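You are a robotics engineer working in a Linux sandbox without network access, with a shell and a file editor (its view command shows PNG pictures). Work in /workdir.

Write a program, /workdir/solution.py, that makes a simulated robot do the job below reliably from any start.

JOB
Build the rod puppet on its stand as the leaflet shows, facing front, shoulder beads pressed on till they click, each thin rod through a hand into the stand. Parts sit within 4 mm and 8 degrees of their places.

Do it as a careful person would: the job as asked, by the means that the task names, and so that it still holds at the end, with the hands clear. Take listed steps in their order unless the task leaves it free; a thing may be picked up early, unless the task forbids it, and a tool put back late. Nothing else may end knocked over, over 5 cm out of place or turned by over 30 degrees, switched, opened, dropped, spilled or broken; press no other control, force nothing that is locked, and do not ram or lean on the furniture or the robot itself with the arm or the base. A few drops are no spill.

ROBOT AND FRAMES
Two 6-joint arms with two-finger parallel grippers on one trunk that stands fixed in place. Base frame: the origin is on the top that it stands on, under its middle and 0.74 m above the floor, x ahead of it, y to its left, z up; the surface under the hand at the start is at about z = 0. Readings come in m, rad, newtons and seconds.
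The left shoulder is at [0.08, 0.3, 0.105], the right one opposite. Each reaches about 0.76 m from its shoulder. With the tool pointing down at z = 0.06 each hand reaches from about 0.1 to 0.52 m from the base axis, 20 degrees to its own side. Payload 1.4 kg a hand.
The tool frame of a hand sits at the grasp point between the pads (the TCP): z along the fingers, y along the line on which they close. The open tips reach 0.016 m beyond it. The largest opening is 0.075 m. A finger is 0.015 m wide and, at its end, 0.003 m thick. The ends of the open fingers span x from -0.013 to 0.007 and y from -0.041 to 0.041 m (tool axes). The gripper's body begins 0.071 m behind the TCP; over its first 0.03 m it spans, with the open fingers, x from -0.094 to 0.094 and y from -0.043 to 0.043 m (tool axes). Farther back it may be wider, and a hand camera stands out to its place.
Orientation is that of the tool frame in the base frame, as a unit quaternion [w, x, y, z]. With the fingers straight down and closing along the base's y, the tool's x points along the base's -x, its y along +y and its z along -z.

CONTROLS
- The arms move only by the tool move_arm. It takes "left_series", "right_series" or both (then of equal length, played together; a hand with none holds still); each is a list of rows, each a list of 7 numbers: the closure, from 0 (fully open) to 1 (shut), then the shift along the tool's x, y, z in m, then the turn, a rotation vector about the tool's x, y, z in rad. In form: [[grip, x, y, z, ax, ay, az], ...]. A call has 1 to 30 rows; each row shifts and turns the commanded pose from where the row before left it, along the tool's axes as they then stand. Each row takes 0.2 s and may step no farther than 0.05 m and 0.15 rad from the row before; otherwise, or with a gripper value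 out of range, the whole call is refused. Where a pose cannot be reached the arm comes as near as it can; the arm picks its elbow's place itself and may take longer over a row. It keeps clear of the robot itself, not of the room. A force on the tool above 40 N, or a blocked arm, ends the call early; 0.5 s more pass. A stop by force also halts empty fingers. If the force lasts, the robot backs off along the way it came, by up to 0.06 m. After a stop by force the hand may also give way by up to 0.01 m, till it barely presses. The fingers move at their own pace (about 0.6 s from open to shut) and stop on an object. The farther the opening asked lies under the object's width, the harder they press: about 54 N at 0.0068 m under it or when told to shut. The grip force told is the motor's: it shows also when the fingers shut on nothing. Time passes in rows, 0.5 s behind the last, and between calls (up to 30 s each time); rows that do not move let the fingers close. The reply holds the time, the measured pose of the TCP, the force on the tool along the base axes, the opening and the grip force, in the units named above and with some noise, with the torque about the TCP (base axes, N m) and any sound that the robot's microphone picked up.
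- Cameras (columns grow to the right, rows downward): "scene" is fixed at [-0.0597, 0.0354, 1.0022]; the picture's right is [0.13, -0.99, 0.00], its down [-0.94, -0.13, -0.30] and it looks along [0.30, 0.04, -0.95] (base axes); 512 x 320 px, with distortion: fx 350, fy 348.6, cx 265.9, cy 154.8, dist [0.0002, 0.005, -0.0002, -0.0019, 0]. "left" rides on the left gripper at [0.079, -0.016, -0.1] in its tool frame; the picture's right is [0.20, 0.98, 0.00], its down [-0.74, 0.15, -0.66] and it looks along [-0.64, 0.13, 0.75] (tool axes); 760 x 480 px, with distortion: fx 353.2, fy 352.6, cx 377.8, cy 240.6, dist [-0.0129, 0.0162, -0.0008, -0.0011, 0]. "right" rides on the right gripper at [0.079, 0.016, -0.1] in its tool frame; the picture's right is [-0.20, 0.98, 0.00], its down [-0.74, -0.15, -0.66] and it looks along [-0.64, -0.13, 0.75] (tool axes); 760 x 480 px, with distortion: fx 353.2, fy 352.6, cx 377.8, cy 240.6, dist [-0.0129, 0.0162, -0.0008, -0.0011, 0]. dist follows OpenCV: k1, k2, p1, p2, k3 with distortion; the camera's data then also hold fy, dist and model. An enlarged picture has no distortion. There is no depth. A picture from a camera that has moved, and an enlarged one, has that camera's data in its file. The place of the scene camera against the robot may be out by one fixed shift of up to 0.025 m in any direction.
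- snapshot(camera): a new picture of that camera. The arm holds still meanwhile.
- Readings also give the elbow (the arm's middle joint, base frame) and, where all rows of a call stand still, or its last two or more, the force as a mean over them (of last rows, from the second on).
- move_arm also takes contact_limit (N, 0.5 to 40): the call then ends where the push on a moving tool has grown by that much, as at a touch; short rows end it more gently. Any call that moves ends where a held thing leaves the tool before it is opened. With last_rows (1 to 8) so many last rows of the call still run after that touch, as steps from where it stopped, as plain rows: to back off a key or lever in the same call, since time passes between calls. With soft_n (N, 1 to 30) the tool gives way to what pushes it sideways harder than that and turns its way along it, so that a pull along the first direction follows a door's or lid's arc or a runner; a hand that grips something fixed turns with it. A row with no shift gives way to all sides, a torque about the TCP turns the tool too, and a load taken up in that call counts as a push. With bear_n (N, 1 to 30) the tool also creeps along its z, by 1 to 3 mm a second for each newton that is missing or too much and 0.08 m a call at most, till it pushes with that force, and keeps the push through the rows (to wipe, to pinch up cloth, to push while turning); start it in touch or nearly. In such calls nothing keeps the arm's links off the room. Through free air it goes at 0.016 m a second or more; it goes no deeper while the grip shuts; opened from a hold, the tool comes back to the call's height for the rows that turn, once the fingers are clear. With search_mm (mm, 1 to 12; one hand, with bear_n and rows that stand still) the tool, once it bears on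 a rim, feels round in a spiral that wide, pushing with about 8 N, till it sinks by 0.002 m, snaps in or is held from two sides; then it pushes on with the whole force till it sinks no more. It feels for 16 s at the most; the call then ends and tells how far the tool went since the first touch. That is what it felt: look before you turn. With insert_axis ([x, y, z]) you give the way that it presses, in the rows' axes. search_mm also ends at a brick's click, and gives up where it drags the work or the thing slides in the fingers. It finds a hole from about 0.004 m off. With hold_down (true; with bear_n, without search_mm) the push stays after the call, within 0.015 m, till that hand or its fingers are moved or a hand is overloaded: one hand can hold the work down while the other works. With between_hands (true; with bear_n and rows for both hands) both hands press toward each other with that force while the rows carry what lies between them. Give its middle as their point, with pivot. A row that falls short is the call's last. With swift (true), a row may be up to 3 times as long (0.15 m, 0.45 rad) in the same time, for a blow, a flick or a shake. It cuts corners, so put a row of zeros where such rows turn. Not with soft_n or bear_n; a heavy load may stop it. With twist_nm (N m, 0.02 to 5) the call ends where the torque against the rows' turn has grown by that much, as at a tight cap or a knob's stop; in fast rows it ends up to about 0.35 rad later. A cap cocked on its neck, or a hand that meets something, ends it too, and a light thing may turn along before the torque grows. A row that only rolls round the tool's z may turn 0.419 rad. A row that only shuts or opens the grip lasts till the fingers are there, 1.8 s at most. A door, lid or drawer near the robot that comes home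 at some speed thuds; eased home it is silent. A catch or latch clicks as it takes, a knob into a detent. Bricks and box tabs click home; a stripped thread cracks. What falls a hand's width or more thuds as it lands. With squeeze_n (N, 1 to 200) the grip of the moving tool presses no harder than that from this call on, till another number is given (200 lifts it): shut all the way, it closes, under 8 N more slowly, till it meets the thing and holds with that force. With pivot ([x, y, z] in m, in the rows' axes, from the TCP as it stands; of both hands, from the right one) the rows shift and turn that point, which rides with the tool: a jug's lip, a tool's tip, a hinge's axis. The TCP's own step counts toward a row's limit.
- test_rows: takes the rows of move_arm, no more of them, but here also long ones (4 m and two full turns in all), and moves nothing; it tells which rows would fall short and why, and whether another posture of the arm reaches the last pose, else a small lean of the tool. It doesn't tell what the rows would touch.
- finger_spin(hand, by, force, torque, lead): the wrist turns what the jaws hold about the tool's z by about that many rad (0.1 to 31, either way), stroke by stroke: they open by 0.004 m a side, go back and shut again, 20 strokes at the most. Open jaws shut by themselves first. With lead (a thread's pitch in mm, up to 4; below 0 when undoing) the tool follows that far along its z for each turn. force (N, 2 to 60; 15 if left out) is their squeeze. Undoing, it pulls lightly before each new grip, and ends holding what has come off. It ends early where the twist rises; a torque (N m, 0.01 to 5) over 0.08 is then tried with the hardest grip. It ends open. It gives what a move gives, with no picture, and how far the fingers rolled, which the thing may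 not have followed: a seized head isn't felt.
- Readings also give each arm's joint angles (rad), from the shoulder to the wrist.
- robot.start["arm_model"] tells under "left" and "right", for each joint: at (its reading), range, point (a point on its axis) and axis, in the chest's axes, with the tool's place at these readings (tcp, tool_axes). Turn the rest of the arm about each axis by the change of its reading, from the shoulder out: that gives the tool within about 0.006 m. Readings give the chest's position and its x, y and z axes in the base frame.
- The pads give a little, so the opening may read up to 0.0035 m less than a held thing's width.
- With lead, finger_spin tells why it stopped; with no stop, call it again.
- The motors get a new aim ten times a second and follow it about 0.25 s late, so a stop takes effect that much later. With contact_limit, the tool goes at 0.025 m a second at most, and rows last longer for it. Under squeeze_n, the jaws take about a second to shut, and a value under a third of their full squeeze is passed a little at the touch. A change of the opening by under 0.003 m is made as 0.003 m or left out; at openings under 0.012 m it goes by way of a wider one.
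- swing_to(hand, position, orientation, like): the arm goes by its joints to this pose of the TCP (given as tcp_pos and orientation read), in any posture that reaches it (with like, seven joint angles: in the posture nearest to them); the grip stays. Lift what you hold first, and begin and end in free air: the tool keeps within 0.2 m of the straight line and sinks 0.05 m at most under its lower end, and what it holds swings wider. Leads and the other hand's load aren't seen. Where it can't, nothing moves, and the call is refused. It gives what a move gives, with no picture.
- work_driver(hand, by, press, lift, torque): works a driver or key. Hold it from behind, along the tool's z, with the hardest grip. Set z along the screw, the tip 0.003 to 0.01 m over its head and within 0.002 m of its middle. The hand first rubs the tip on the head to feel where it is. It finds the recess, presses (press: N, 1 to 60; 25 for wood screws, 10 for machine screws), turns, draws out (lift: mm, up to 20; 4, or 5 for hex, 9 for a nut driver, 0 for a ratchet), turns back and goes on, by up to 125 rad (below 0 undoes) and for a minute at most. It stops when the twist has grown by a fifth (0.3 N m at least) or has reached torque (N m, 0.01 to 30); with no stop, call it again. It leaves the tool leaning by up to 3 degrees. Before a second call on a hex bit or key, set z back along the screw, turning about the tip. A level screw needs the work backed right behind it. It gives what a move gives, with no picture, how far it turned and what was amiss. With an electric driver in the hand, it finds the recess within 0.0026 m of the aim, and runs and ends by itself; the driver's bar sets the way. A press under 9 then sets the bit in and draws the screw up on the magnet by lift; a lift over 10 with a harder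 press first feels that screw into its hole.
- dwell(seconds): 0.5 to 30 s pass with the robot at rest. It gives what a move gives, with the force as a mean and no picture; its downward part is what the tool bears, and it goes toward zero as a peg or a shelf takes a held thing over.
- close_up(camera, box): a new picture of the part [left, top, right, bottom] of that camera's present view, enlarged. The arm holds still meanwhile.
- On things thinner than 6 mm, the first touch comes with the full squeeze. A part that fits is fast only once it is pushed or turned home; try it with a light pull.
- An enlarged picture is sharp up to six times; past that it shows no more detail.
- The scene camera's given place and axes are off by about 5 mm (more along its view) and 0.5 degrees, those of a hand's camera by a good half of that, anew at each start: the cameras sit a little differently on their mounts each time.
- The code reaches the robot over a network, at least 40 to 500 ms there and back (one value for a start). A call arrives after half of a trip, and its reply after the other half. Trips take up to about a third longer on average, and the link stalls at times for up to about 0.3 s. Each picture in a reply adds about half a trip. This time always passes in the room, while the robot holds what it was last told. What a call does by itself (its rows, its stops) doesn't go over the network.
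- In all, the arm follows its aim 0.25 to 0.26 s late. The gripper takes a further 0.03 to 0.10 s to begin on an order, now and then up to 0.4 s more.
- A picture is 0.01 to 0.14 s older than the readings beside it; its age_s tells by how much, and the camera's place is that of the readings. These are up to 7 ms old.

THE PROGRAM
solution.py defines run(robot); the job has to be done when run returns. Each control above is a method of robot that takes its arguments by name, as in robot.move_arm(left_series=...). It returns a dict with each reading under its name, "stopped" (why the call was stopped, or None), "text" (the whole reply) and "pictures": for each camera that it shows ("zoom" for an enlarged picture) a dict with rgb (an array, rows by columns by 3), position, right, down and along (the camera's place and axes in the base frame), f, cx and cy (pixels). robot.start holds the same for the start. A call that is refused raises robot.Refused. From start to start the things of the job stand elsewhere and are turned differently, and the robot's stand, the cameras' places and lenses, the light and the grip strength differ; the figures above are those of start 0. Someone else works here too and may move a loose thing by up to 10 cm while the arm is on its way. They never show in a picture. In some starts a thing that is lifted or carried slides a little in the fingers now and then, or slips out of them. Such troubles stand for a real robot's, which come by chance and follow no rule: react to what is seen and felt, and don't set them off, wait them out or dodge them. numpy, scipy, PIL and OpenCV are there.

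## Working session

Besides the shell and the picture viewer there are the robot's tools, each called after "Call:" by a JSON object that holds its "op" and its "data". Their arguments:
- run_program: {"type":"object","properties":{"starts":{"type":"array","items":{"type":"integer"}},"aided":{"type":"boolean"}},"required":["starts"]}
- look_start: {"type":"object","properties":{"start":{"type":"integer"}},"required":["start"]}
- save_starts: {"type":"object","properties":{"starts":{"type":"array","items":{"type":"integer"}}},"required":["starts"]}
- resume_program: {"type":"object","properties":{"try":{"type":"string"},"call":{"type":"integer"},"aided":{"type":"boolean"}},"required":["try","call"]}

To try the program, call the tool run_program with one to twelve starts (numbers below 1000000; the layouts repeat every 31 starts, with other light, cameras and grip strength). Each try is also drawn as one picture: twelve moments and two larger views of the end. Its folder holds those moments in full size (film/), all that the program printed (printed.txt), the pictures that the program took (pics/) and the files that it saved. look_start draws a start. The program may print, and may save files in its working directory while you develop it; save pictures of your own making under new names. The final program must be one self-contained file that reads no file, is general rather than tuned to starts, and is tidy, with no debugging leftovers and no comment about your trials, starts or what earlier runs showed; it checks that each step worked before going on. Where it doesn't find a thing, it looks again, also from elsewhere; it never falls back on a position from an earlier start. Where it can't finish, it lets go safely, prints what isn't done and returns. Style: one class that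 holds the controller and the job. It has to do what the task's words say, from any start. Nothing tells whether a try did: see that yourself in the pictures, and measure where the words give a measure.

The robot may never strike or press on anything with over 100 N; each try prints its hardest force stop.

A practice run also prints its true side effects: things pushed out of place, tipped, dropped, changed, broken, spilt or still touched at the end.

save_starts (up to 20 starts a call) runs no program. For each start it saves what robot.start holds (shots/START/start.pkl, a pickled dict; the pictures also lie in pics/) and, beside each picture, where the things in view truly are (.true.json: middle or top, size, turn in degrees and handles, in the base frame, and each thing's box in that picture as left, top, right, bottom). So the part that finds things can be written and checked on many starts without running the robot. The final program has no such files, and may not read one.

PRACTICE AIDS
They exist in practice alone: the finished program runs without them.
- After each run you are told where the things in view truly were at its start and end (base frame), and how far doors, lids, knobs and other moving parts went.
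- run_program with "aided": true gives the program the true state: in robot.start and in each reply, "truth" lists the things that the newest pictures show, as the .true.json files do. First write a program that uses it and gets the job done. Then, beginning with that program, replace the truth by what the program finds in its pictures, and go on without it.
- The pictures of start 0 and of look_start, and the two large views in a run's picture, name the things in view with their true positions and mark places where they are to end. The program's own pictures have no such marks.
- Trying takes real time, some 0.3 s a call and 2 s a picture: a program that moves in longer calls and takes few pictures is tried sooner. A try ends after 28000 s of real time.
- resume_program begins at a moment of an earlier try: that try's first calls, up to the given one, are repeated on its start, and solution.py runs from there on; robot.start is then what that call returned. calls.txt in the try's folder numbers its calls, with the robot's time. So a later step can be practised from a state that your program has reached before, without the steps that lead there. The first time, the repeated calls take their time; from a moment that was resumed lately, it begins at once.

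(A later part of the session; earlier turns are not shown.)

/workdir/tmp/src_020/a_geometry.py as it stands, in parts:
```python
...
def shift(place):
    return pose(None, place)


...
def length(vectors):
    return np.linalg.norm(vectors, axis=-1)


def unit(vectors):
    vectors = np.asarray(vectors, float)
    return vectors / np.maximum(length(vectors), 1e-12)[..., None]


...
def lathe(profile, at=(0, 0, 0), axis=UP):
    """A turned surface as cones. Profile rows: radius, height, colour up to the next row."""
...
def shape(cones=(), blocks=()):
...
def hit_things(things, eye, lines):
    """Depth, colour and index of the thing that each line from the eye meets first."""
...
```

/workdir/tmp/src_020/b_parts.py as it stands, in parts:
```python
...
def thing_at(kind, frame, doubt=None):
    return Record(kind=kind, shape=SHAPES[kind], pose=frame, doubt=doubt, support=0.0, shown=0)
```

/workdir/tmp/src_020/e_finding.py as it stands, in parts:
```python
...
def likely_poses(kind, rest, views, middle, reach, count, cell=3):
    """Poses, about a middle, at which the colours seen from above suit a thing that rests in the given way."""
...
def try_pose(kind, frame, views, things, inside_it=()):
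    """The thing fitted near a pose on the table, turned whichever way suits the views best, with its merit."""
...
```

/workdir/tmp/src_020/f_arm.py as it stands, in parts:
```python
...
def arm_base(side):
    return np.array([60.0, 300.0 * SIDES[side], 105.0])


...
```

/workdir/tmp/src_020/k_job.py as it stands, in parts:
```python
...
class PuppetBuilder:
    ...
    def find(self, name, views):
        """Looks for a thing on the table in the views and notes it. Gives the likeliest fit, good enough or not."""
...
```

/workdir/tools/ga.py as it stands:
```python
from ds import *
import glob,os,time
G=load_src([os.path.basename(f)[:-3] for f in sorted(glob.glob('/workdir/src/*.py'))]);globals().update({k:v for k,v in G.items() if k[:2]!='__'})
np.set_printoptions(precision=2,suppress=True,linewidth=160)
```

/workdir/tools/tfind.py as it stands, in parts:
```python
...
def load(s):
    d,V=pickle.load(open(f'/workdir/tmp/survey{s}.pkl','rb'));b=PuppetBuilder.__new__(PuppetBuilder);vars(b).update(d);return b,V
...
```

Call:
{"op": "run_program", "data": {"starts": [31,32,33,65,35,36,37,38,39,40,42,44], "aided": true}}

```text
start 31: the program ran to its end; ended at 200 s after 77 calls; force stops 0; side effects: none; picture: runs/020_start31/film.png
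truly, at the start (base frame, m): thick main rod middle [0.392, -0.166, 0.101], turned -99.0 degrees; batik puppet skirt middle [0.185, 0.06, 0.039], turned -83.0 degrees; red sash ring middle [0.247, 0.126, 0.007], turned 142.0 degrees; green puppet torso middle [0.341, 0.271, 0.027], turned -53.0 degrees; blue collar middle [0.241, 0.307, 0.006], turned -45.0 degrees; white-faced puppet head middle [0.334, 0.16, 0.036], turned 126.0 degrees; gold puppet crown middle [0.393, 0.372, 0.021], turned 37.0 degrees; red-cuffed puppet arm middle [0.117, -0.109, 0.054], turned -64.0 degrees; thin hand rod middle [0.379, -0.243, 0.07], turned -99.0 degrees; blue-cuffed puppet arm middle [0.157, -0.192, 0.054], turned -64.0 degrees; thin hand rod middle [0.368, -0.312, 0.07], turned -99.0 degrees; red shoulder bead middle [0.26, -0.335, 0.008], turned -99.0 degrees; red shoulder bead middle [0.298, -0.358, 0.008], turned 131.0 degrees; rod holder middle [0.375, -0.239, 0.013], turned -99.0 degrees; red paint tin middle [0.604, -0.388, 0.025], turned -99.0 degrees; white paint tin middle [0.568, -0.449, 0.025], turned -59.0 degrees
truly, at the end (base frame, m): thick main rod middle [0.392, -0.166, 0.101], turned -99.0 degrees; batik puppet skirt middle [0.185, 0.06, 0.039], turned -83.0 degrees; red sash ring middle [0.247, 0.126, 0.007], turned 142.0 degrees; green puppet torso middle [0.341, 0.271, 0.027], turned -53.0 degrees; blue collar middle [0.241, 0.307, 0.006], turned -45.0 degrees; white-faced puppet head middle [0.334, 0.16, 0.036], turned 126.0 degrees; gold puppet crown middle [0.393, 0.372, 0.021], turned 37.0 degrees; red-cuffed puppet arm middle [0.117, -0.109, 0.054], turned -64.0 degrees; thin hand rod middle [0.379, -0.243, 0.07], turned -99.0 degrees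; blue-cuffed puppet arm middle [0.157, -0.192, 0.054], turned -64.0 degrees; thin hand rod middle [0.368, -0.312, 0.07], turned -99.0 degrees; red shoulder bead middle [0.26, -0.335, 0.008], turned -99.0 degrees; red shoulder bead middle [0.298, -0.358, 0.008], turned 131.0 degrees; red paint tin middle [0.604, -0.388, 0.025], turned -99.0 degrees; rod holder middle [0.375, -0.239, 0.013], turned -99.0 degrees; white paint tin middle [0.568, -0.449, 0.025], turned -59.0 degrees
[] Setback('not found: skirt')

start 32: the program ran to its end; ended at 250 s after 85 calls; force stops 0; side effects: none; picture: runs/020_start32/film.png
truly, at the start (base frame, m): thick main rod middle [0.393, -0.419, 0.101], turned -87.0 degrees; batik puppet skirt middle [0.485, -0.005, 0.039], turned 92.0 degrees; red sash ring middle [0.212, -0.173, 0.007], turned -98.0 degrees; green puppet torso middle [0.335, 0.24, 0.027], turned 10.0 degrees; blue collar middle [0.332, -0.042, 0.006], turned -80.0 degrees; white-faced puppet head middle [0.51, 0.157, 0.036], turned -52.0 degrees; gold puppet crown middle [0.419, -0.053, 0.021], turned -26.0 degrees; red-cuffed puppet arm middle [0.203, -0.394, 0.054], turned -137.0 degrees; thin hand rod middle [0.391, -0.489, 0.07], turned -90.0 degrees; blue-cuffed puppet arm middle [0.136, -0.457, 0.054], turned -137.0 degrees; thin hand rod middle [0.391, -0.559, 0.07], turned -90.0 degrees; red shoulder bead middle [0.226, -0.464, 0.008], turned -73.0 degrees; red shoulder bead middle [0.173, -0.576, 0.008], turned -114.0 degrees; arm holder middle [0.176, -0.432, 0.042], turned -137.0 degrees; rod holder middle [0.386, -0.487, 0.013], turned -90.0 degrees; folded yellow t-shirt middle [0.374, 0.649, 0.031], turned -98.0 degrees
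truly, at the end (base frame, m): thick main rod middle [0.393, -0.419, 0.101], turned -87.0 degrees; batik puppet skirt middle [0.485, -0.005, 0.039], turned 92.0 degrees; red sash ring middle [0.212, -0.173, 0.007], turned -98.0 degrees; green puppet torso middle [0.335, 0.24, 0.027], turned 10.0 degrees; blue collar middle [0.332, -0.042, 0.006], turned -80.0 degrees; white-faced puppet head middle [0.51, 0.157, 0.036], turned -52.0 degrees; gold puppet crown middle [0.419, -0.053, 0.021], turned -26.0 degrees; red-cuffed puppet arm middle [0.203, -0.394, 0.054], turned -137.0 degrees; thin hand rod middle [0.391, -0.489, 0.07], turned -90.0 degrees; blue-cuffed puppet arm middle [0.136, -0.457, 0.054], turned -137.0 degrees; thin hand rod middle [0.391, -0.559, 0.07], turned -90.0 degrees; red shoulder bead middle [0.226, -0.464, 0.008], turned -73.0 degrees; red shoulder bead middle [0.173, -0.576, 0.008], turned -114.0 degrees; arm holder middle [0.176, -0.432, 0.042], turned -137.0 degrees; rod holder middle [0.386, -0.487, 0.013], turned -90.0 degrees; folded yellow t-shirt middle [0.374, 0.649, 0.031], turned -98.0 degrees
[] Setback('not found: skirt')

start 33: the program ran to its end; ended at 202 s after 70 calls; force stops 0; side effects: none; picture: runs/020_start33/film.png
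truly, at the start (base frame, m): thick main rod middle [0.349, -0.426, 0.101], turned -93.0 degrees; batik puppet skirt middle [0.462, -0.041, 0.039], turned 58.0 degrees; red sash ring middle [0.108, -0.129, 0.007], turned 180.0 degrees; green puppet torso middle [0.379, 0.084, 0.027], turned 42.0 degrees; blue collar middle [0.204, 0.017, 0.006], turned -155.0 degrees; white-faced puppet head middle [0.246, 0.227, 0.036], turned -52.0 degrees; gold puppet crown middle [0.339, 0.177, 0.021], turned -7.0 degrees; red-cuffed puppet arm middle [0.15, -0.35, 0.054], turned -105.0 degrees; thin hand rod middle [0.345, -0.504, 0.07], turned -93.0 degrees; blue-cuffed puppet arm middle [0.126, -0.438, 0.054], turned -106.0 degrees; thin hand rod middle [0.342, -0.573, 0.07], turned -93.0 degrees; red shoulder bead middle [0.121, -0.592, 0.008], turned -29.0 degrees; red shoulder bead middle [0.237, -0.584, 0.008], turned -133.0 degrees; arm holder middle [0.147, -0.397, 0.042], turned -106.0 degrees; rod holder middle [0.34, -0.501, 0.013], turned -93.0 degrees; folded yellow t-shirt middle [0.374, 0.649, 0.031], turned -98.0 degrees
truly, at the end (base frame, m): thick main rod middle [0.349, -0.426, 0.101], turned -93.0 degrees; batik puppet skirt middle [0.462, -0.041, 0.039], turned 58.0 degrees; red sash ring middle [0.108, -0.129, 0.007], turned 180.0 degrees; green puppet torso middle [0.379, 0.084, 0.027], turned 42.0 degrees; blue collar middle [0.204, 0.017, 0.006], turned -155.0 degrees; gold puppet crown middle [0.339, 0.177, 0.021], turned -7.0 degrees; red-cuffed puppet arm middle [0.15, -0.35, 0.054], turned -105.0 degrees; thin hand rod middle [0.345, -0.504, 0.07], turned -93.0 degrees; blue-cuffed puppet arm middle [0.126, -0.438, 0.054], turned -106.0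 degrees; thin hand rod middle [0.342, -0.573, 0.07], turned -93.0 degrees; red shoulder bead middle [0.121, -0.592, 0.008], turned -29.0 degrees; red shoulder bead middle [0.237, -0.584, 0.008], turned -133.0 degrees; arm holder middle [0.147, -0.397, 0.042], turned -106.0 degrees; rod holder middle [0.34, -0.501, 0.013], turned -93.0 degrees
[] Setback('not found: skirt')

start 65: the program ran to its end; ended at 238 s after 81 calls; force stops 0; side effects: none; picture: runs/020_start65/film.png
truly, at the start (base frame, m): thick main rod middle [0.427, -0.06, 0.101], turned -99.0 degrees; batik puppet skirt middle [0.442, 0.297, 0.039], turned 144.0 degrees; red sash ring middle [0.259, 0.256, 0.007], turned 62.0 degrees; green puppet torso middle [0.466, 0.526, 0.027], turned -64.0 degrees; blue collar middle [0.236, 0.172, 0.006], turned 169.0 degrees; white-faced puppet head middle [0.35, 0.237, 0.036], turned 156.0 degrees; gold puppet crown middle [0.277, 0.494, 0.021], turned -99.0 degrees; red-cuffed puppet arm middle [0.248, -0.023, 0.054], turned -89.0 degrees; thin hand rod middle [0.415, -0.137, 0.07], turned -99.0 degrees; blue-cuffed puppet arm middle [0.249, -0.115, 0.054], turned -90.0 degrees; thin hand rod middle [0.404, -0.206, 0.07], turned -99.0 degrees; rod holder middle [0.41, -0.133, 0.013], turned -99.0 degrees; white paint tin middle [0.604, -0.343, 0.025], turned -59.0 degrees; red paint tin middle [0.639, -0.282, 0.025], turned -99.0 degrees; arm holder middle [0.258, -0.069, 0.042], turned -90.0 degrees; puppet leaflet middle [0.656, 0.08, 0.133], turned -99.0 degrees
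truly, at the end (base frame, m): thick main rod middle [0.427, -0.06, 0.101], turned -99.0 degrees; batik puppet skirt middle [0.442, 0.297, 0.039], turned 144.0 degrees; red sash ring middle [0.259, 0.256, 0.007], turned 62.0 degrees; green puppet torso middle [0.466, 0.526, 0.027], turned -64.0 degrees; blue collar middle [0.236, 0.172, 0.006], turned 169.0 degrees; white-faced puppet head middle [0.35, 0.237, 0.036], turned 156.0 degrees; gold puppet crown middle [0.277, 0.494, 0.021], turned -99.0 degrees; red-cuffed puppet arm middle [0.248, -0.023, 0.054], turned -89.0 degrees; thin hand rod middle [0.415, -0.137, 0.07], turned -99.0 degrees; blue-cuffed puppet arm middle [0.249, -0.115, 0.054], turned -90.0 degrees; thin hand rod middle [0.404, -0.206, 0.07], turned -99.0 degrees; rod holder middle [0.41, -0.133, 0.013], turned -99.0 degrees; red paint tin middle [0.639, -0.282, 0.025], turned -99.0 degrees; white paint tin middle [0.604, -0.343, 0.025], turned -59.0 degrees; puppet leaflet middle [0.656, 0.08, 0.133], turned -99.0 degrees; arm holder middle [0.258, -0.069, 0.042], turned -90.0 degrees
[] Setback('not found: skirt')

start 35: the program ran to its end; ended at 246 s after 87 calls; force stops 0; side effects: none; picture: runs/020_start35/film.png
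truly, at the start (base frame, m): thick main rod middle [0.381, -0.271, 0.101], turned -90.0 degrees; batik puppet skirt middle [0.239, 0.214, 0.039], turned 86.0 degrees; red sash ring middle [0.122, 0.047, 0.007], turned 10.0 degrees; green puppet torso middle [0.257, 0.388, 0.027], turned -61.0 degrees; blue collar middle [0.172, -0.04, 0.006], turned -71.0 degrees; white-faced puppet head middle [0.226, 0.03, 0.036], turned -48.0 degrees; gold puppet crown middle [0.493, 0.196, 0.021], turned -71.0 degrees; red-cuffed puppet arm middle [0.222, -0.274, 0.054], turned -86.0 degrees; thin hand rod middle [0.382, -0.349, 0.07], turned -90.0 degrees; blue-cuffed puppet arm middle [0.229, -0.366, 0.054], turned -86.0 degrees; thin hand rod middle [0.383, -0.419, 0.07], turned -90.0 degrees; rod holder middle [0.377, -0.346, 0.013], turned -90.0 degrees; arm holder middle [0.235, -0.32, 0.042], turned -86.0 degrees; red paint tin middle [0.604, -0.459, 0.025], turned -99.0 degrees; puppet leaflet middle [0.621, -0.097, 0.133], turned -99.0 degrees; white paint tin middle [0.568, -0.52, 0.025], turned -59.0 degrees
truly, at the end (base frame, m): thick main rod middle [0.381, -0.271, 0.101], turned -90.0 degrees; batik puppet skirt middle [0.239, 0.214, 0.039], turned 86.0 degrees; red sash ring middle [0.122, 0.047, 0.007], turned 10.0 degrees; green puppet torso middle [0.257, 0.388, 0.027], turned -61.0 degrees; blue collar middle [0.172, -0.04, 0.006], turned -71.0 degrees; white-faced puppet head middle [0.226, 0.03, 0.036], turned -48.0 degrees; gold puppet crown middle [0.493, 0.196, 0.021], turned -71.0 degrees; thin hand rod middle [0.382, -0.349, 0.07], turned -90.0 degrees; thin hand rod middle [0.383, -0.419, 0.07], turned -90.0 degrees; red shoulder bead middle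 [0.039, -0.428, 0.008], turned -110.0 degrees; rod holder middle [0.377, -0.346, 0.013], turned -90.0 degrees; folded yellow t-shirt middle [0.374, 0.79, 0.031], turned -98.0 degrees; puppet leaflet middle [0.621, -0.097, 0.133], turned -99.0 degrees
[] Setback('not found: skirt')

start 36: the program ran to its end; ended at 253 s after 82 calls; force stops 0; side effects: none; picture: runs/020_start36/film.png
truly, at the start (base frame, m): thick main rod middle [0.499, -0.148, 0.101], turned -65.0 degrees; batik puppet skirt middle [0.22, 0.08, 0.039], turned -76.0 degrees; red sash ring middle [0.211, -0.088, 0.007], turned -105.0 degrees; green puppet torso middle [0.311, 0.204, 0.027], turned 80.0 degrees; blue collar middle [0.253, -0.202, 0.006], turned -145.0 degrees; white-faced puppet head middle [0.177, 0.179, 0.036], turned -15.0 degrees; gold puppet crown middle [0.038, 0.138, 0.021], turned 169.0 degrees; red-cuffed puppet arm middle [0.412, -0.267, 0.054], turned -83.0 degrees; thin hand rod middle [0.533, -0.218, 0.07], turned -65.0 degrees; blue-cuffed puppet arm middle [0.423, -0.358, 0.054], turned -84.0 degrees; thin hand rod middle [0.563, -0.282, 0.07], turned -65.0 degrees; red shoulder bead middle [0.477, -0.469, 0.008], turned -62.0 degrees; arm holder middle [0.426, -0.311, 0.042], turned -83.0 degrees; rod holder middle [0.527, -0.218, 0.013], turned -65.0 degrees; puppet leaflet middle [0.558, 0.12, 0.133], turned -54.0 degrees; white paint tin middle [0.82, -0.216, 0.025], turned -14.0 degrees
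truly, at the end (base frame, m): thick main rod middle [0.499, -0.148, 0.101], turned -65.0 degrees; batik puppet skirt middle [0.22, 0.08, 0.039], turned -76.0 degrees; red sash ring middle [0.211, -0.088, 0.007], turned -105.0 degrees; green puppet torso middle [0.311, 0.204, 0.027], turned 80.0 degrees; blue collar middle [0.253, -0.202, 0.006], turned -145.0 degrees; gold puppet crown middle [0.038, 0.138, 0.021], turned 169.0 degrees; red-cuffed puppet arm middle [0.412, -0.267, 0.054], turned -83.0 degrees; thin hand rod middle [0.533, -0.218, 0.07], turned -65.0 degrees; blue-cuffed puppet arm middle [0.423, -0.358, 0.054], turned -84.0 degrees; thin hand rod middle [0.563, -0.282, 0.07], turned -65.0 degrees; arm holder middle [0.426, -0.311, 0.042], turned -83.0 degrees; rod holder middle [0.527, -0.218, 0.013], turned -65.0 degrees; puppet leaflet middle [0.558, 0.12, 0.133], turned -54.0 degrees
[] Setback('not found: skirt')

start 37: the program ran to its end; ended at 256 s after 81 calls; force stops 0; side effects: none; picture: runs/020_start37/film.png
truly, at the start (base frame, m): thick main rod middle [0.442, -0.159, 0.101], turned -103.0 degrees; batik puppet skirt middle [0.493, 0.208, 0.039], turned 153.0 degrees; green puppet torso middle [0.551, 0.404, 0.027], turned -101.0 degrees; blue collar middle [0.404, 0.412, 0.006], turned 107.0 degrees; white-faced puppet head middle [0.459, 0.304, 0.036], turned -13.0 degrees; gold puppet crown middle [0.321, 0.276, 0.021], turned 8.0 degrees; red-cuffed puppet arm middle [0.146, -0.097, 0.054], turned -62.0 degrees; thin hand rod middle [0.425, -0.235, 0.07], turned -103.0 degrees; blue-cuffed puppet arm middle [0.188, -0.179, 0.054], turned -63.0 degrees; thin hand rod middle [0.409, -0.298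, 0.07], turned -103.0 degrees; rod holder middle [0.421, -0.231, 0.013], turned -103.0 degrees; white paint tin middle [0.604, -0.414, 0.025], turned -59.0 degrees; red paint tin middle [0.639, -0.353, 0.025], turned -99.0 degrees; arm holder middle [0.175, -0.134, 0.042], turned -62.0 degrees; puppet leaflet middle [0.656, 0.009, 0.133], turned -99.0 degrees
truly, at the end (base frame, m): thick main rod middle [0.442, -0.159, 0.101], turned -103.0 degrees; batik puppet skirt middle [0.493, 0.208, 0.039], turned 153.0 degrees; red sash ring middle [0.229, 0.12, 0.007], turned 173.0 degrees; green puppet torso middle [0.551, 0.404, 0.027], turned -101.0 degrees; blue collar middle [0.404, 0.412, 0.006], turned 107.0 degrees; white-faced puppet head middle [0.459, 0.304, 0.036], turned -13.0 degrees; gold puppet crown middle [0.321, 0.276, 0.021], turned 8.0 degrees; red-cuffed puppet arm middle [0.146, -0.097, 0.054], turned -62.0 degrees; thin hand rod middle [0.425, -0.235, 0.07], turned -103.0 degrees; blue-cuffed puppet arm middle [0.188, -0.179, 0.054], turned -63.0 degrees; thin hand rod middle [0.409, -0.298, 0.07], turned -103.0 degrees; red shoulder bead middle [0.288, -0.197, 0.008], turned -67.0 degrees; rod holder middle [0.421, -0.231, 0.013], turned -103.0 degrees; puppet leaflet middle [0.656, 0.009, 0.133], turned -99.0 degrees; arm holder middle [0.175, -0.134, 0.042], turned -62.0 degrees; red paint tin middle [0.639, -0.353, 0.025], turned -99.0 degrees
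[] Setback('not found: skirt')

start 38: the program ran to its end; ended at 207 s after 75 calls; force stops 0; side effects: none; picture: runs/020_start38/film.png
truly, at the start (base frame, m): thick main rod middle [0.412, -0.214, 0.101], turned -115.0 degrees; batik puppet skirt middle [0.392, 0.186, 0.039], turned -54.0 degrees; red sash ring middle [0.202, 0.312, 0.007], turned 126.0 degrees; green puppet torso middle [0.485, 0.353, 0.027], turned 44.0 degrees; blue collar middle [0.273, 0.36, 0.006], turned 137.0 degrees; white-faced puppet head middle [0.323, 0.464, 0.036], turned -127.0 degrees; gold puppet crown middle [0.296, 0.227, 0.021], turned -95.0 degrees; red-cuffed puppet arm middle [0.117, -0.146, 0.054], turned -65.0 degrees; thin hand rod middle [0.379, -0.285, 0.07], turned -115.0 degrees; blue-cuffed puppet arm middle [0.156, -0.23, 0.054], turned -65.0 degrees; thin hand rod middle [0.35, -0.348, 0.07], turned -115.0 degrees; rod holder middle [0.376, -0.28, 0.013], turned -115.0 degrees; red paint tin middle [0.604, -0.388, 0.025], turned -99.0 degrees; white paint tin middle [0.568, -0.449, 0.025], turned -59.0 degrees; arm holder middle [0.145, -0.184, 0.042], turned -65.0 degrees; puppet leaflet middle [0.621, -0.026, 0.133], turned -99.0 degrees
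truly, at the end (base frame, m): thick main rod middle [0.412, -0.214, 0.101], turned -115.0 degrees; batik puppet skirt middle [0.392, 0.186, 0.039], turned -54.0 degrees; red sash ring middle [0.202, 0.312, 0.007], turned 126.0 degrees; green puppet torso middle [0.485, 0.353, 0.027], turned 44.0 degrees; blue collar middle [0.273, 0.36, 0.006], turned 137.0 degrees; white-faced puppet head middle [0.323, 0.464, 0.036], turned -127.0 degrees; gold puppet crown middle [0.296, 0.227, 0.021], turned -95.0 degrees; red-cuffed puppet arm middle [0.117, -0.146, 0.054], turned -65.0 degrees; thin hand rod middle [0.379, -0.285, 0.07], turned -115.0 degrees; blue-cuffed puppet arm middle [0.156, -0.23, 0.054], turned -65.0 degrees; thin hand rod middle [0.35, -0.348, 0.07], turned -115.0 degrees; red shoulder bead middle [0.26, -0.366, 0.008], turned 85.0 degrees; arm holder middle [0.145, -0.184, 0.042], turned -65.0 degrees; rod holder middle [0.376, -0.28, 0.013], turned -115.0 degrees; white paint tin middle [0.568, -0.449, 0.025], turned -59.0 degrees; folded yellow t-shirt middle [0.382, 0.861, 0.01], turned -101.0 degrees
[] Setback('not found: skirt')

start 39: the program ran to its end; ended at 211 s after 84 calls; force stops 0; side effects: none; picture: runs/020_start39/film.png
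truly, at the start (base frame, m): thick main rod middle [0.454, -0.16, 0.101], turned -130.0 degrees; batik puppet skirt middle [0.362, 0.204, 0.039], turned 63.0 degrees; red sash ring middle [0.294, 0.29, 0.007], turned -8.0 degrees; green puppet torso middle [0.178, 0.423, 0.027], turned 67.0 degrees; blue collar middle [0.49, 0.289, 0.006], turned 69.0 degrees; white-faced puppet head middle [0.236, 0.19, 0.036], turned -101.0 degrees; gold puppet crown middle [0.529, 0.484, 0.021], turned -121.0 degrees; red-cuffed puppet arm middle [0.16, -0.111, 0.054], turned -75.0 degrees; thin hand rod middle [0.405, -0.22, 0.07], turned -130.0 degrees; blue-cuffed puppet arm middle [0.183, -0.2, 0.054], turned -76.0 degrees; thin hand rod middle [0.36, -0.274, 0.07], turned -130.0 degrees; red shoulder bead middle [0.269, -0.246, 0.008], turned -103.0 degrees; red shoulder bead middle [0.238, -0.372, 0.008], turned -140.0 degrees; rod holder middle [0.402, -0.215, 0.013], turned -130.0 degrees; white paint tin middle [0.604, -0.414, 0.025], turned -59.0 degrees; red paint tin middle [0.639, -0.353, 0.025], turned -99.0 degrees
truly, at the end (base frame, m): thick main rod middle [0.454, -0.16, 0.101], turned -130.0 degrees; batik puppet skirt middle [0.362, 0.204, 0.039], turned 63.0 degrees; red sash ring middle [0.294, 0.29, 0.007], turned -8.0 degrees; green puppet torso middle [0.178, 0.423, 0.027], turned 67.0 degrees; blue collar middle [0.49, 0.289, 0.006], turned 69.0 degrees; white-faced puppet head middle [0.236, 0.19, 0.036], turned -101.0 degrees; gold puppet crown middle [0.529, 0.484, 0.021], turned -121.0 degrees; red-cuffed puppet arm middle [0.16, -0.111, 0.054], turned -75.0 degrees; thin hand rod middle [0.405, -0.22, 0.07], turned -130.0 degrees; blue-cuffed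 puppet arm middle [0.183, -0.2, 0.054], turned -76.0 degrees; thin hand rod middle [0.36, -0.274, 0.07], turned -130.0 degrees; red shoulder bead middle [0.269, -0.246, 0.008], turned -103.0 degrees; red shoulder bead middle [0.238, -0.372, 0.008], turned -140.0 degrees; arm holder middle [0.18, -0.153, 0.042], turned -75.0 degrees; rod holder middle [0.402, -0.215, 0.013], turned -130.0 degrees
[] Setback('not found: skirt')

start 40: the program ran to its end; ended at 193 s after 69 calls; force stops 0; side effects: none; picture: runs/020_start40/film.png
truly, at the start (base frame, m): thick main rod middle [0.511, -0.245, 0.101], turned -57.0 degrees; batik puppet skirt middle [0.252, 0.134, 0.039], turned 11.0 degrees; red sash ring middle [0.001, 0.149, 0.007], turned 91.0 degrees; green puppet torso middle [0.215, -0.205, 0.027], turned -23.0 degrees; blue collar middle [0.129, -0.115, 0.006], turned -30.0 degrees; white-faced puppet head middle [0.115, 0.02, 0.036], turned -112.0 degrees; gold puppet crown middle [0.179, 0.195, 0.021], turned -97.0 degrees; red-cuffed puppet arm middle [0.289, -0.4, 0.054], turned -22.0 degrees; thin hand rod middle [0.553, -0.311, 0.07], turned -57.0 degrees; blue-cuffed puppet arm middle [0.374, -0.435, 0.054], turned -22.0 degrees; thin hand rod middle [0.591, -0.369, 0.07], turned -57.0 degrees; red shoulder bead middle [0.456, -0.524, 0.008], turned 28.0 degrees; red shoulder bead middle [0.472, -0.486, 0.008], turned 41.0 degrees; arm holder middle [0.335, -0.409, 0.042], turned -22.0 degrees; rod holder middle [0.547, -0.311, 0.013], turned -57.0 degrees; puppet leaflet middle [0.558, 0.02, 0.133], turned -54.0 degrees
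truly, at the end (base frame, m): thick main rod middle [0.511, -0.245, 0.101], turned -57.0 degrees; batik puppet skirt middle [0.252, 0.134, 0.039], turned 11.0 degrees; red sash ring middle [0.001, 0.149, 0.007], turned 91.0 degrees; green puppet torso middle [0.215, -0.205, 0.027], turned -23.0 degrees; blue collar middle [0.129, -0.115, 0.006], turned -30.0 degrees; white-faced puppet head middle [0.115, 0.02, 0.036], turned -112.0 degrees; red-cuffed puppet arm middle [0.289, -0.4, 0.054], turned -22.0 degrees; thin hand rod middle [0.553, -0.311, 0.07], turned -57.0 degrees; blue-cuffed puppet arm middle [0.374, -0.435, 0.054], turned -22.0 degrees; thin hand rod middle [0.591, -0.369, 0.07], turned -57.0 degrees; red shoulder bead middle [0.456, -0.524, 0.008], turned 28.0 degrees; red shoulder bead middle [0.472, -0.486, 0.008], turned 41.0 degrees
[] Setback('not found: skirt')

start 42: the program ran to its end; ended at 206 s after 74 calls; force stops 0; side effects: none; picture: runs/020_start42/film.png
truly, at the start (base frame, m): thick main rod middle [0.377, -0.11, 0.101], turned -100.0 degrees; batik puppet skirt middle [0.177, 0.141, 0.039], turned 168.0 degrees; red sash ring middle [0.252, 0.388, 0.007], turned -16.0 degrees; green puppet torso middle [0.543, 0.432, 0.027], turned -168.0 degrees; blue collar middle [0.44, 0.505, 0.006], turned -54.0 degrees; white-faced puppet head middle [0.376, 0.35, 0.036], turned -40.0 degrees; gold puppet crown middle [0.268, 0.545, 0.021], turned 3.0 degrees; red-cuffed puppet arm middle [0.179, -0.094, 0.054], turned -87.0 degrees; thin hand rod middle [0.363, -0.187, 0.07], turned -101.0 degrees; blue-cuffed puppet arm middle [0.183, -0.186, 0.054], turned -88.0 degrees; thin hand rod middle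 [0.35, -0.256, 0.07], turned -101.0 degrees; rod holder middle [0.358, -0.183, 0.013], turned -100.0 degrees; white paint tin middle [0.568, -0.379, 0.025], turned -59.0 degrees; red paint tin middle [0.604, -0.318, 0.025], turned -99.0 degrees; arm holder middle [0.19, -0.139, 0.042], turned -87.0 degrees; puppet leaflet middle [0.621, 0.044, 0.133], turned -99.0 degrees
truly, at the end (base frame, m): thick main rod middle [0.377, -0.11, 0.101], turned -100.0 degrees; batik puppet skirt middle [0.177, 0.141, 0.039], turned 168.0 degrees; red sash ring middle [0.252, 0.388, 0.007], turned -16.0 degrees; green puppet torso middle [0.543, 0.432, 0.027], turned -168.0 degrees; blue collar middle [0.44, 0.505, 0.006], turned -54.0 degrees; white-faced puppet head middle [0.376, 0.35, 0.036], turned -40.0 degrees; gold puppet crown middle [0.268, 0.545, 0.021], turned 3.0 degrees; red-cuffed puppet arm middle [0.179, -0.094, 0.054], turned -87.0 degrees; thin hand rod middle [0.363, -0.187, 0.07], turned -101.0 degrees; thin hand rod middle [0.35, -0.256, 0.07], turned -101.0 degrees; arm holder middle [0.19, -0.139, 0.042], turned -87.0 degrees; rod holder middle [0.358, -0.183, 0.013], turned -100.0 degrees; puppet leaflet middle [0.621, 0.044, 0.133], turned -99.0 degrees
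[] Setback('not found: skirt')

start 44: the program ran to its end; ended at 205 s after 80 calls; force stops 0; side effects: none; picture: runs/020_start44/film.png
truly, at the start (base frame, m): thick main rod middle [0.389, -0.198, 0.101], turned -96.0 degrees; batik puppet skirt middle [0.318, 0.193, 0.039], turned 135.0 degrees; red sash ring middle [0.137, 0.0, 0.007], turned -120.0 degrees; green puppet torso middle [0.208, 0.047, 0.027], turned 67.0 degrees; white-faced puppet head middle [0.408, 0.363, 0.036], turned -65.0 degrees; gold puppet crown middle [0.46, 0.205, 0.021], turned -69.0 degrees; red-cuffed puppet arm middle [0.14, -0.158, 0.054], turned -67.0 degrees; thin hand rod middle [0.382, -0.275, 0.07], turned -96.0 degrees; blue-cuffed puppet arm middle [0.175, -0.243, 0.054], turned -68.0 degrees; thin hand rod middle [0.375, -0.345, 0.07], turned -96.0 degrees; red shoulder bead middle [0.186, -0.34, 0.008], turned 101.0 degrees; red shoulder bead middle [0.215, -0.31, 0.008], turned -148.0 degrees; rod holder middle [0.377, -0.272, 0.013], turned -96.0 degrees; red paint tin middle [0.604, -0.388, 0.025], turned -99.0 degrees; arm holder middle [0.166, -0.197, 0.042], turned -68.0 degrees; puppet leaflet middle [0.621, -0.026, 0.133], turned -99.0 degrees
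truly, at the end (base frame, m): thick main rod middle [0.389, -0.198, 0.101], turned -96.0 degrees; batik puppet skirt middle [0.318, 0.193, 0.039], turned 135.0 degrees; red sash ring middle [0.137, 0.0, 0.007], turned -120.0 degrees; green puppet torso middle [0.208, 0.047, 0.027], turned 67.0 degrees; blue collar middle [0.286, 0.385, 0.006], turned 17.0 degrees; white-faced puppet head middle [0.408, 0.363, 0.036], turned -65.0 degrees; gold puppet crown middle [0.46, 0.205, 0.021], turned -69.0 degrees; red-cuffed puppet arm middle [0.14, -0.158, 0.054], turned -67.0 degrees; thin hand rod middle [0.382, -0.275, 0.07], turned -96.0 degrees; blue-cuffed puppet arm middle [0.175, -0.243, 0.054], turned -68.0 degrees; thin hand rod middle [0.375, -0.345, 0.07], turned -96.0 degrees; red shoulder bead middle [0.186, -0.34, 0.008], turned 101.0 degrees; red shoulder bead middle [0.215, -0.31, 0.008], turned -148.0 degrees; arm holder middle [0.166, -0.197, 0.042], turned -68.0 degrees; rod holder middle [0.377, -0.272, 0.013], turned -96.0 degrees; puppet leaflet middle [0.621, -0.026, 0.133], turned -99.0 degrees
[] Setback('not found: skirt')
```

```bash
cd /workdir; export OPENBLAS_NUM_THREADS=1; grep "find skirt" runs/020_start31/log.txt | head -3;  grep "find skirt" runs/019_start4/log.txt | head -3; grep -n '"skirt": shape' src/b_parts.py; cat tools/tfind.py; sed -n 125,134p src/a_geometry.py
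```

```text
  46   72 find skirt False ('0.19', '(133 259 0)')
  46   72 find skirt False ('0.19', '(133 259 0)')
  46   72 find skirt False ('0.19', '(133 259 0)')
  47   75 find skirt True ('0.64', '(246 198 0)')
69:    "skirt": shape(lathe([(6.3, 0, WOOD), (28.4, 0, BATIK), (23.3, 39, BATIK), (17.6, 78, WOOD), (6.3, 78, BORE), (6.3, 0)])),
from ga import *
import json
NAMES={'skirt':'batik puppet skirt','sash':'red sash ring','torso':'green puppet torso','collar':'blue collar','head':'white-faced puppet head','crown':'gold puppet crown','bead':'red shoulder bead','rod holder':'rod holder','arm holder':'arm holder'}
def truth(s):
    T={}
    for f in glob.glob(f'/workdir/shots/{s}/pics/*.true.json'):
        for t in json.load(open(f))['things']: T[(t['name'],tuple(t['centre']))]=t
    return list(T.values())
def load(s):
    d,V=pickle.load(open(f'/workdir/tmp/survey{s}.pkl','rb'));b=PuppetBuilder.__new__(PuppetBuilder);vars(b).update(d);return b,V
if __name__=='__main__':
  for s in map(int,sys.argv[1:]):
    b,V=load(s);known=[];T=truth(s);t0=time.time();out=[]
    for kind in ['stand','rod holder','arm holder','skirt','torso','head','crown','sash','collar','bead']:
        F=find_standing(kind,V,known,tries=8 if kind=='bead' else 4)
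        n=2 if kind=='bead' else 1
        txt=''
        for f in F[:n]:
            c=apply(f.pose,f.shape.middle);cand=[t for t in T if t['name']==NAMES.get(kind)]
            if cand:
                t=min(cand,key=lambda t:length(np.array(t['centre'][:2])*1000-c[:2]))
                txt+=' d%d'%length(np.array(t['centre'][:2])*1000-c[:2])+(' y%d'%((np.degrees(yaw_of(f.pose))-t['yaw']+90+180)%360-180) if kind not in ROUND else '')
            else: txt+=' (%d,%d,%d)'%(c[0],c[1],np.degrees(yaw_of(f.pose)))
        known+=F[:n]
        out.append(kind[:5]+txt+' ['+' '.join('%d'%(100*f.support) for f in F[:n+1])+']')
    print(s,'%.0fs'%(time.time()-t0),'; '.join(out),flush=True)
def lathe(profile, at=(0, 0, 0), axis=UP):
    """A turned surface as cones. Profile rows: radius, height, colour up to the next row."""
    axis, cones = unit(axis), []
    for (r0, h0, colour), (r1, h1, *_) in zip(profile, profile[1:]):
        if h1 < h0:
            r0, h0, r1, h1 = r1, h1, r0, h0
        cones.append([*(np.array(at) + h0 * axis), *axis, max(h1 - h0, 1e-4), r0, r1, colour])
    return cones
```

```bash
cd /workdir; export OPENBLAS_NUM_THREADS=1; ls tmp/survey*.pkl | tr '\n' ' '; diff -r tmp/src_019 src | grep -v "^[0-9-]" | head -30 | cut -c1-170; head -30 runs/020_start31/log.txt | cut -c1-100 | head -16; python - <<'E'
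import sys;sys.path.insert(0,'tools')
from tfind import *
b,V=load(4)
for r0,r1 in ((27,22.9),(28.4,23.3)):
    SHAPES['skirt']=shape(lathe([(6.3, 0, WOOD), (r0, 0, BATIK), (r1, 39, BATIK), (17.6, 78, WOOD), (6.3, 78, BORE), (6.3, 0)]))
    F=likely_poses('skirt',np.eye(4),V,TABLE_MIDDLE,TABLE_REACH,60);print([f[:2,3] for f in F[:5]])
    t=try_pose('skirt',F[0],V,[]);print(t.merit,t.support,t.shown)
E
```

```text
tmp/survey0.pkl tmp/survey1.pkl tmp/survey10.pkl tmp/survey13.pkl tmp/survey2.pkl tmp/survey3.pkl tmp/survey4.pkl tmp/survey5.pkl tmp/survey6.pkl tmp/survey7.pkl tmp/survey8.pkl tmp/survey9.pkl diff -r tmp/src_019/b_parts.py src/b_parts.py
<     "skirt": shape(lathe([(6.3, 0, WOOD), (27.0, 0, BATIK), (22.9, 39, BATIK), (17.6, 78, WOOD), (6.3, 78, BORE), (6.3, 0)])),
>     "skirt": shape(lathe([(6.3, 0, WOOD), (28.4, 0, BATIK), (23.3, 39, BATIK), (17.6, 78, WOOD), (6.3, 78, BORE), (6.3, 0)])),
diff -r tmp/src_019/c_fitting.py src/c_fitting.py
<     grid = np.array(list(itertools.product(range(-9, 10), repeat=2))) @ view.pose[:3, :2].T
<     for stride in (0.9, 0.25):
<         shifts = best + stride * grid
<         scores = -0.002 * length(shifts) ** 2
>     for stride, steps in ((0.9, 17), (0.25, 6)):
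>         shifts = best + stride * np.array(list(itertools.product(range(-steps, steps + 1), repeat=2))) @ view.pose[:3, :2].T
>         scores = -0.016 * length(shifts)
diff -r tmp/src_019/g_planning.py src/g_planning.py
< def too_folded(side, joints, centres, radii):
<     """For each posture, whether the hand's balls come too near the upper arm or base, or the wrist too near the axis."""
<     elbow, _, wrist, tool = shift(arm_base(side) * [-1, -1, 0]) @ np.array(link_frames(side, joints))
<     near = length(wrist[:, :2, 3]) < 65
<     for frames, low, high, berth in ((tool, (0, -71, 0), (0, 71, 38), 42), (invert(elbow) @ tool, -UPPER_ARM * UP, 0, 49)):
> def own_gap(side, joints, centres, radii):
>     """For each posture, how far the hand's balls keep from the zones about the robot that it will not enter."""
>     elbow, _, wrist, tool = link_frames(side, joints)
>     gaps = length(wrist[:, :2, 3] - arm_base(side)[:2]) - 58
>     zones = [(shift(arm_base(foot) * [-1, -1, 0]) @ tool, (0, -71, 0), (0, 71, 38), 30) for foot in SIDES]
>     for frames, low, high, berth in [*zones, (invert(elbow) @ tool, -UPPER_ARM * UP, 0, 37)]:
<         near |= (length(local - np.clip(local, low, high)) < radii + berth).any(1)
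<     return near
>         gaps = np.minimum(gaps, (length(local - np.clip(local, low, high)) - radii).min(1) - berth)
>     return gaps
<     gaps = clearance(centres, radii, things, enough)
<     folded = too_folded(arm.side, joints, opened, hand[:, 3] + 16 * np.abs(finger) * (hand[:, 2] < -10))
<     return np.where(folded, np.minimum(gaps, -5), gaps)
  46   72 find stand True ('0.56', '(360 36 0)')
  46   72 find rod holder True ('0.72', '(390 -226 0)')
  46   72 find arm holder True ('0.71', '(157 -133 0)')
  46   72 find skirt False ('0.19', '(133 259 0)')
  46   72 find torso True ('0.43', '(355 291 0)')
  46   72 find head True ('0.54', '(350 179 0)')
  46   72 find crown True ('0.41', '(406 394 0)')
  46   72 find sash True ('0.33', '(260 143 -0)')
  46   72 find collar True ('0.60', '(252 327 -0)')
  46   72 find first bead True ('0.31', '(313 -346 -0)')
  46   72 find second bead True ('0.30', '(274 -324 -0)')
  46   72 explore 1 []
  46   72 find skirt False ('0.19', '(133 259 0)')
  46   72 explore 1 []
  46   72 find skirt False ('0.19', '(133 259 0)')
  48  107 explore 0 [('right', True)]
[array([-46., 273.]), array([-100.,  -54.]), array([ 296., -555.]), array([-25., 240.]), array([ 263., -543.])]
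0.18292300407216397 0.2194796682438459 97
[array([-37., 267.]), array([-100.,  -54.]), array([ 275., -606.]), array([-100.,  417.]), array([ 164., -507.])]
0.16840693865525475 0.20058885316720154 115
```

```bash
cd /workdir; export OPENBLAS_NUM_THREADS=1; python - <<'E'
import sys;sys.path.insert(0,'tools')
from tfind import *
b,V=load(4)
for r0,r1 in ((27,22.9),(28.4,23.3)):
    SHAPES['skirt']=shape(lathe([(6.3, 0, WOOD), (r0, 0, BATIK), (r1, 39, BATIK), (17.6, 78, WOOD), (6.3, 78, BORE), (6.3, 0)]))
    F=likely_poses('skirt',np.eye(4),V,TABLE_MIDDLE,TABLE_REACH,600);print([k for k,f in enumerate(F) if length(f[:2,3]-(246,198))<15])
    half=11;cell=3;eye=1e4*UP
    lines = unit(np.c_[np.indices((2 * half + 1,) * 2).reshape(2, -1).T * cell - half * cell, np.zeros((2 * half + 1) ** 2)] - eye)
    depth, colours, _ = (a.reshape(2 * half + 1, -1) for a in hit_things([thing_at('skirt', np.eye(4))], eye, lines))
    print(colours[9],(1e4-depth[9]).round(),[(c,(colours==c).sum(),1e4-np.median(depth[colours==c])) for c in set(colours.ravel())])
E
```

```text
[5]
[-1 -1 -1  9  9  9 -1  1  1  1 -1  1 -1  1  1  1 -1  9  9  9 -1 -1 -1] [-inf -inf -inf  22.  48.  69. -inf  78.  78.  78. -inf  78. -inf  78.  78.  78. -inf  69.  48.  22. -inf -inf -inf] [(np.int64(9), np.int64(144), np.float64(40.0351703590477)), (np.int64(-1), np.int64(353), np.float64(-inf)), (np.int64(1), np.int64(32), np.float64(77.99334227082181))]
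[78]
[ 1 -1  9  9  9  9 -1  1  1  1 -1  1 -1  1  1  1 -1  9  9  9  9 -1  1] [ -0. -inf   6.  29.  50.  69. -inf  78.  78.  78. -inf  78. -inf  78.  78.  78. -inf  69.  50.  29.   6. -inf  -0.] [(np.int64(1), np.int64(81), np.float64(-0.007107056044333149)), (np.int64(-1), np.int64(272), np.float64(-inf)), (np.int64(9), np.int64(176), np.float64(33.522102524566435))]
```

```bash
cd /workdir; export OPENBLAS_NUM_THREADS=1; sed -n 135,137p src/a_geometry.py; cat > tools/tfind.py <<'E'
from ga import *
def load(s):
    d,V=pickle.load(open(f'/workdir/tmp/survey{s}.pkl','rb'));b=PuppetBuilder.__new__(PuppetBuilder);vars(b).update(d)
    b.things={};b.room=[Record(shape=MAST, pose=np.eye(4), berth=15)];b.stored={name for parts in HOLDERS.values() for name in parts}
    for a in b.arms: a.turret=Record(shape=TURRET, pose=a.footing@shift(arm_base(a.side) * [1, 1, 0]));a.daring=0
    return b,V
if __name__=='__main__':
  for s in map(int,sys.argv[1:]):
    b,V=load(s);t0=time.time();out=[];tp=G['try_pose'];n=[0]
    def tp2(*a): n[0]+=1;return tp(*a)
    G['try_pose']=tp2
    for name in ['stand',*HOLDERS,*LOOSE_PARTS]:
        n[0]=0;r=b.find(name,V);out.append('%s%s%d/%d'%(name[:3],'' if name in b.things else '!!',100*r.merit if r else 0,n[0]))
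    G['try_pose']=tp
    print(s,'%.0fs'%(time.time()-t0),' '.join(out),flush=True)
E
sed -i 's/max(h1 - h0, 1e-4)/max(h1 - h0, 0.01)/' src/a_geometry.py; (python tools/tfind.py 0 1 2 3 4 5 > tmp/a.txt & python tools/tfind.py 6 7 8 9 10 13 > tmp/b.txt; wait; cat tmp/a.txt tmp/b.txt)
```

```text
def disc(radius, at, colour):
    return lathe([(radius, 0.02, colour), (0, 0.02)], at)

0 18s sta56/1 rod67/2 arm68/1 ski60/1 tor47/1 hea59/1 cro45/1 sas32/2 col68/1 fir35/1 sec24/4
1 15s sta53/1 rod67/2 arm73/1 ski56/1 tor58/1 hea63/1 cro50/1 sas32/2 col64/1 fir!!19/4 sec!!19/4
2 14s sta55/2 rod67/1 arm57/1 ski56/1 tor57/1 hea56/1 cro45/1 sas29/4 col65/1 fir59/1 sec!!6/4
3 17s sta56/1 rod70/2 arm71/1 ski49/1 tor42/1 hea55/1 cro50/1 sas32/2 col60/1 fir26/4 sec!!20/4
4 19s sta58/2 rod69/4 arm72/1 ski67/1 tor58/1 hea56/1 cro51/1 sas29/2 col65/1 fir23/4 sec22/4
5 16s sta55/1 rod66/1 arm69/1 ski55/1 tor56/1 hea57/1 cro44/1 sas26/1 col54/1 fir49/1 sec44/1
6 20s sta60/1 rod69/4 arm65/1 ski52/1 tor51/1 hea59/1 cro40/1 sas33/1 col70/1 fir36/1 sec!!21/4
7 17s sta59/1 rod67/2 arm66/1 ski50/1 tor49/1 hea59/1 cro34/1 sas27/2 col58/1 fir28/4 sec27/4
8 17s sta57/1 rod72/4 arm70/1 ski55/1 tor53/1 hea47/1 cro48/1 sas31/1 col54/1 fir30/4 sec28/4
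9 16s sta58/1 rod67/2 arm73/1 ski49/1 tor53/1 hea60/1 cro38/1 sas25/1 col59/1 fir57/2 sec57/3
10 18s sta58/1 rod63/5 arm72/1 ski48/2 tor64/1 hea55/1 cro49/1 sas39/1 col68/1 fir60/1 sec51/1
13 19s sta58/1 rod65/4 arm64/1 ski56/1 tor49/1 hea72/1 cro49/1 sas26/1 col58/1 fir36/1 sec26/4
```

Call:
{"op": "run_program", "data": {"starts": [33,37,42], "aided": true}}

```text
start 33: the program ran to its end; ended at 723 s after 378 calls; force stops 0; side effects: puppet arm1 is still touched; puppet torso is still touched; picture: runs/021_start33/film.png
truly, at the start (base frame, m): thick main rod middle [0.349, -0.426, 0.101], turned -93.0 degrees; batik puppet skirt middle [0.462, -0.041, 0.039], turned 58.0 degrees; red sash ring middle [0.108, -0.129, 0.007], turned 180.0 degrees; green puppet torso middle [0.379, 0.084, 0.027], turned 42.0 degrees; blue collar middle [0.204, 0.017, 0.006], turned -155.0 degrees; white-faced puppet head middle [0.246, 0.227, 0.036], turned -52.0 degrees; gold puppet crown middle [0.339, 0.177, 0.021], turned -7.0 degrees; red-cuffed puppet arm middle [0.15, -0.35, 0.054], turned -105.0 degrees; thin hand rod middle [0.345, -0.504, 0.07], turned -93.0 degrees; blue-cuffed puppet arm middle [0.126, -0.438, 0.054], turned -106.0 degrees; thin hand rod middle [0.342, -0.573, 0.07], turned -93.0 degrees; red shoulder bead middle [0.121, -0.592, 0.008], turned -29.0 degrees; red shoulder bead middle [0.237, -0.584, 0.008], turned -133.0 degrees; arm holder middle [0.147, -0.397, 0.042], turned -106.0 degrees; rod holder middle [0.34, -0.501, 0.013], turned -93.0 degrees; folded yellow t-shirt middle [0.374, 0.649, 0.031], turned -98.0 degrees
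truly, at the end (base frame, m): thick main rod middle [0.354, -0.203, 0.103], turned -57.0 degrees; batik puppet skirt middle [0.35, -0.199, 0.068], turned 86.0 degrees; red sash ring middle [0.354, -0.204, 0.113], turned 66.0 degrees; green puppet torso middle [0.358, -0.208, 0.147], turned -81.0 degrees; blue collar middle [0.204, 0.017, 0.006], turned -155.0 degrees; red-cuffed puppet arm middle [0.33, -0.175, 0.141], turned -82.0 degrees; thin hand rod middle [0.345, -0.504, 0.07], turned -93.0 degrees; blue-cuffed puppet arm middle [0.314, -0.228, 0.112], turned -112.0 degrees; thin hand rod middle [0.342, -0.574, 0.07], turned -93.0 degrees; red shoulder bead middle [0.121, -0.592, 0.008], turned -29.0 degrees; red shoulder bead middle [0.237, -0.584, 0.008], turned -133.0 degrees; arm holder middle [0.146, -0.397, 0.042], turned -105.0 degrees; rod holder middle [0.34, -0.501, 0.013], turned -93.0 degrees; puppet leaflet middle [0.621, -0.239, 0.133], turned -99.0 degrees
['red arm'] Setback('the blue arm cannot be fitted as it is held')

start 37: the program ran to its end; ended at 1649 s after 815 calls; force stops 0; side effects: none; picture: runs/021_start37/film.png
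truly, at the start (base frame, m): thick main rod middle [0.442, -0.159, 0.101], turned -103.0 degrees; batik puppet skirt middle [0.493, 0.208, 0.039], turned 153.0 degrees; green puppet torso middle [0.551, 0.404, 0.027], turned -101.0 degrees; blue collar middle [0.404, 0.412, 0.006], turned 107.0 degrees; white-faced puppet head middle [0.459, 0.304, 0.036], turned -13.0 degrees; gold puppet crown middle [0.321, 0.276, 0.021], turned 8.0 degrees; red-cuffed puppet arm middle [0.146, -0.097, 0.054], turned -62.0 degrees; thin hand rod middle [0.425, -0.235, 0.07], turned -103.0 degrees; blue-cuffed puppet arm middle [0.188, -0.179, 0.054], turned -63.0 degrees; thin hand rod middle [0.409, -0.298, 0.07], turned -103.0 degrees; rod holder middle [0.421, -0.231, 0.013], turned -103.0 degrees; white paint tin middle [0.604, -0.414, 0.025], turned -59.0 degrees; red paint tin middle [0.639, -0.353, 0.025], turned -99.0 degrees; arm holder middle [0.175, -0.134, 0.042], turned -62.0 degrees; puppet leaflet middle [0.656, 0.009, 0.133], turned -99.0 degrees
truly, at the end (base frame, m): batik puppet skirt middle [0.381, 0.053, 0.065], turned 122.0 degrees; red sash ring middle [0.381, 0.053, 0.111], turned -120.0 degrees; green puppet torso middle [0.381, 0.053, 0.144], turned -101.0 degrees; blue collar middle [0.381, 0.054, 0.174], turned 37.0 degrees; white-faced puppet head middle [0.384, 0.053, 0.216], turned -100.0 degrees; gold puppet crown middle [0.381, 0.054, 0.261], turned -82.0 degrees; red-cuffed puppet arm middle [0.367, 0.093, 0.133], turned -102.0 degrees; thin hand rod middle [0.345, 0.1, 0.07], turned -90.0 degrees; blue-cuffed puppet arm middle [0.353, 0.021, 0.133], turned -98.0 degrees; thin hand rod middle [0.33, 0.021, 0.07], turned -59.0 degrees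; red shoulder bead middle [0.387, 0.082, 0.171], turned -130.0 degrees; arm holder middle [0.176, -0.133, 0.042], turned -62.0 degrees; rod holder middle [0.421, -0.231, 0.013], turned -103.0 degrees
done

start 42: the program ran to its end; ended at 1464 s after 828 calls; force stops 0; side effects: none; picture: runs/021_start42/film.png
truly, at the start (base frame, m): thick main rod middle [0.377, -0.11, 0.101], turned -100.0 degrees; batik puppet skirt middle [0.177, 0.141, 0.039], turned 168.0 degrees; red sash ring middle [0.252, 0.388, 0.007], turned -16.0 degrees; green puppet torso middle [0.543, 0.432, 0.027], turned -168.0 degrees; blue collar middle [0.44, 0.505, 0.006], turned -54.0 degrees; white-faced puppet head middle [0.376, 0.35, 0.036], turned -40.0 degrees; gold puppet crown middle [0.268, 0.545, 0.021], turned 3.0 degrees; red-cuffed puppet arm middle [0.179, -0.094, 0.054], turned -87.0 degrees; thin hand rod middle [0.363, -0.187, 0.07], turned -101.0 degrees; blue-cuffed puppet arm middle [0.183, -0.186, 0.054], turned -88.0 degrees; thin hand rod middle [0.35, -0.256, 0.07], turned -101.0 degrees; rod holder middle [0.358, -0.183, 0.013], turned -100.0 degrees; white paint tin middle [0.568, -0.379, 0.025], turned -59.0 degrees; red paint tin middle [0.604, -0.318, 0.025], turned -99.0 degrees; arm holder middle [0.19, -0.139, 0.042], turned -87.0 degrees; puppet leaflet middle [0.621, 0.044, 0.133], turned -99.0 degrees
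truly, at the end (base frame, m): batik puppet skirt middle [0.346, 0.089, 0.065], turned 116.0 degrees; red sash ring middle [0.346, 0.089, 0.111], turned -145.0 degrees; green puppet torso middle [0.346, 0.089, 0.144], turned -98.0 degrees; blue collar middle [0.345, 0.089, 0.174], turned -132.0 degrees; white-faced puppet head middle [0.348, 0.088, 0.216], turned -97.0 degrees; gold puppet crown middle [0.345, 0.089, 0.261], turned -55.0 degrees; red-cuffed puppet arm middle [0.33, 0.129, 0.133], turned -102.0 degrees; thin hand rod middle [0.308, 0.137, 0.07], turned -70.0 degrees; blue-cuffed puppet arm middle [0.319, 0.057, 0.133], turned -97.0 degrees; thin hand rod middle [0.296, 0.056, 0.07], turned -69.0 degrees; red shoulder bead middle [0.342, 0.061, 0.171], turned 63.0 degrees; red shoulder bead middle [0.35, 0.118, 0.171], turned -50.0 degrees; arm holder middle [0.192, -0.14, 0.042], turned -87.0 degrees; rod holder middle [0.358, -0.183, 0.013], turned -101.0 degrees; white paint tin middle [0.568, -0.379, 0.025], turned -59.0 degrees
done
```

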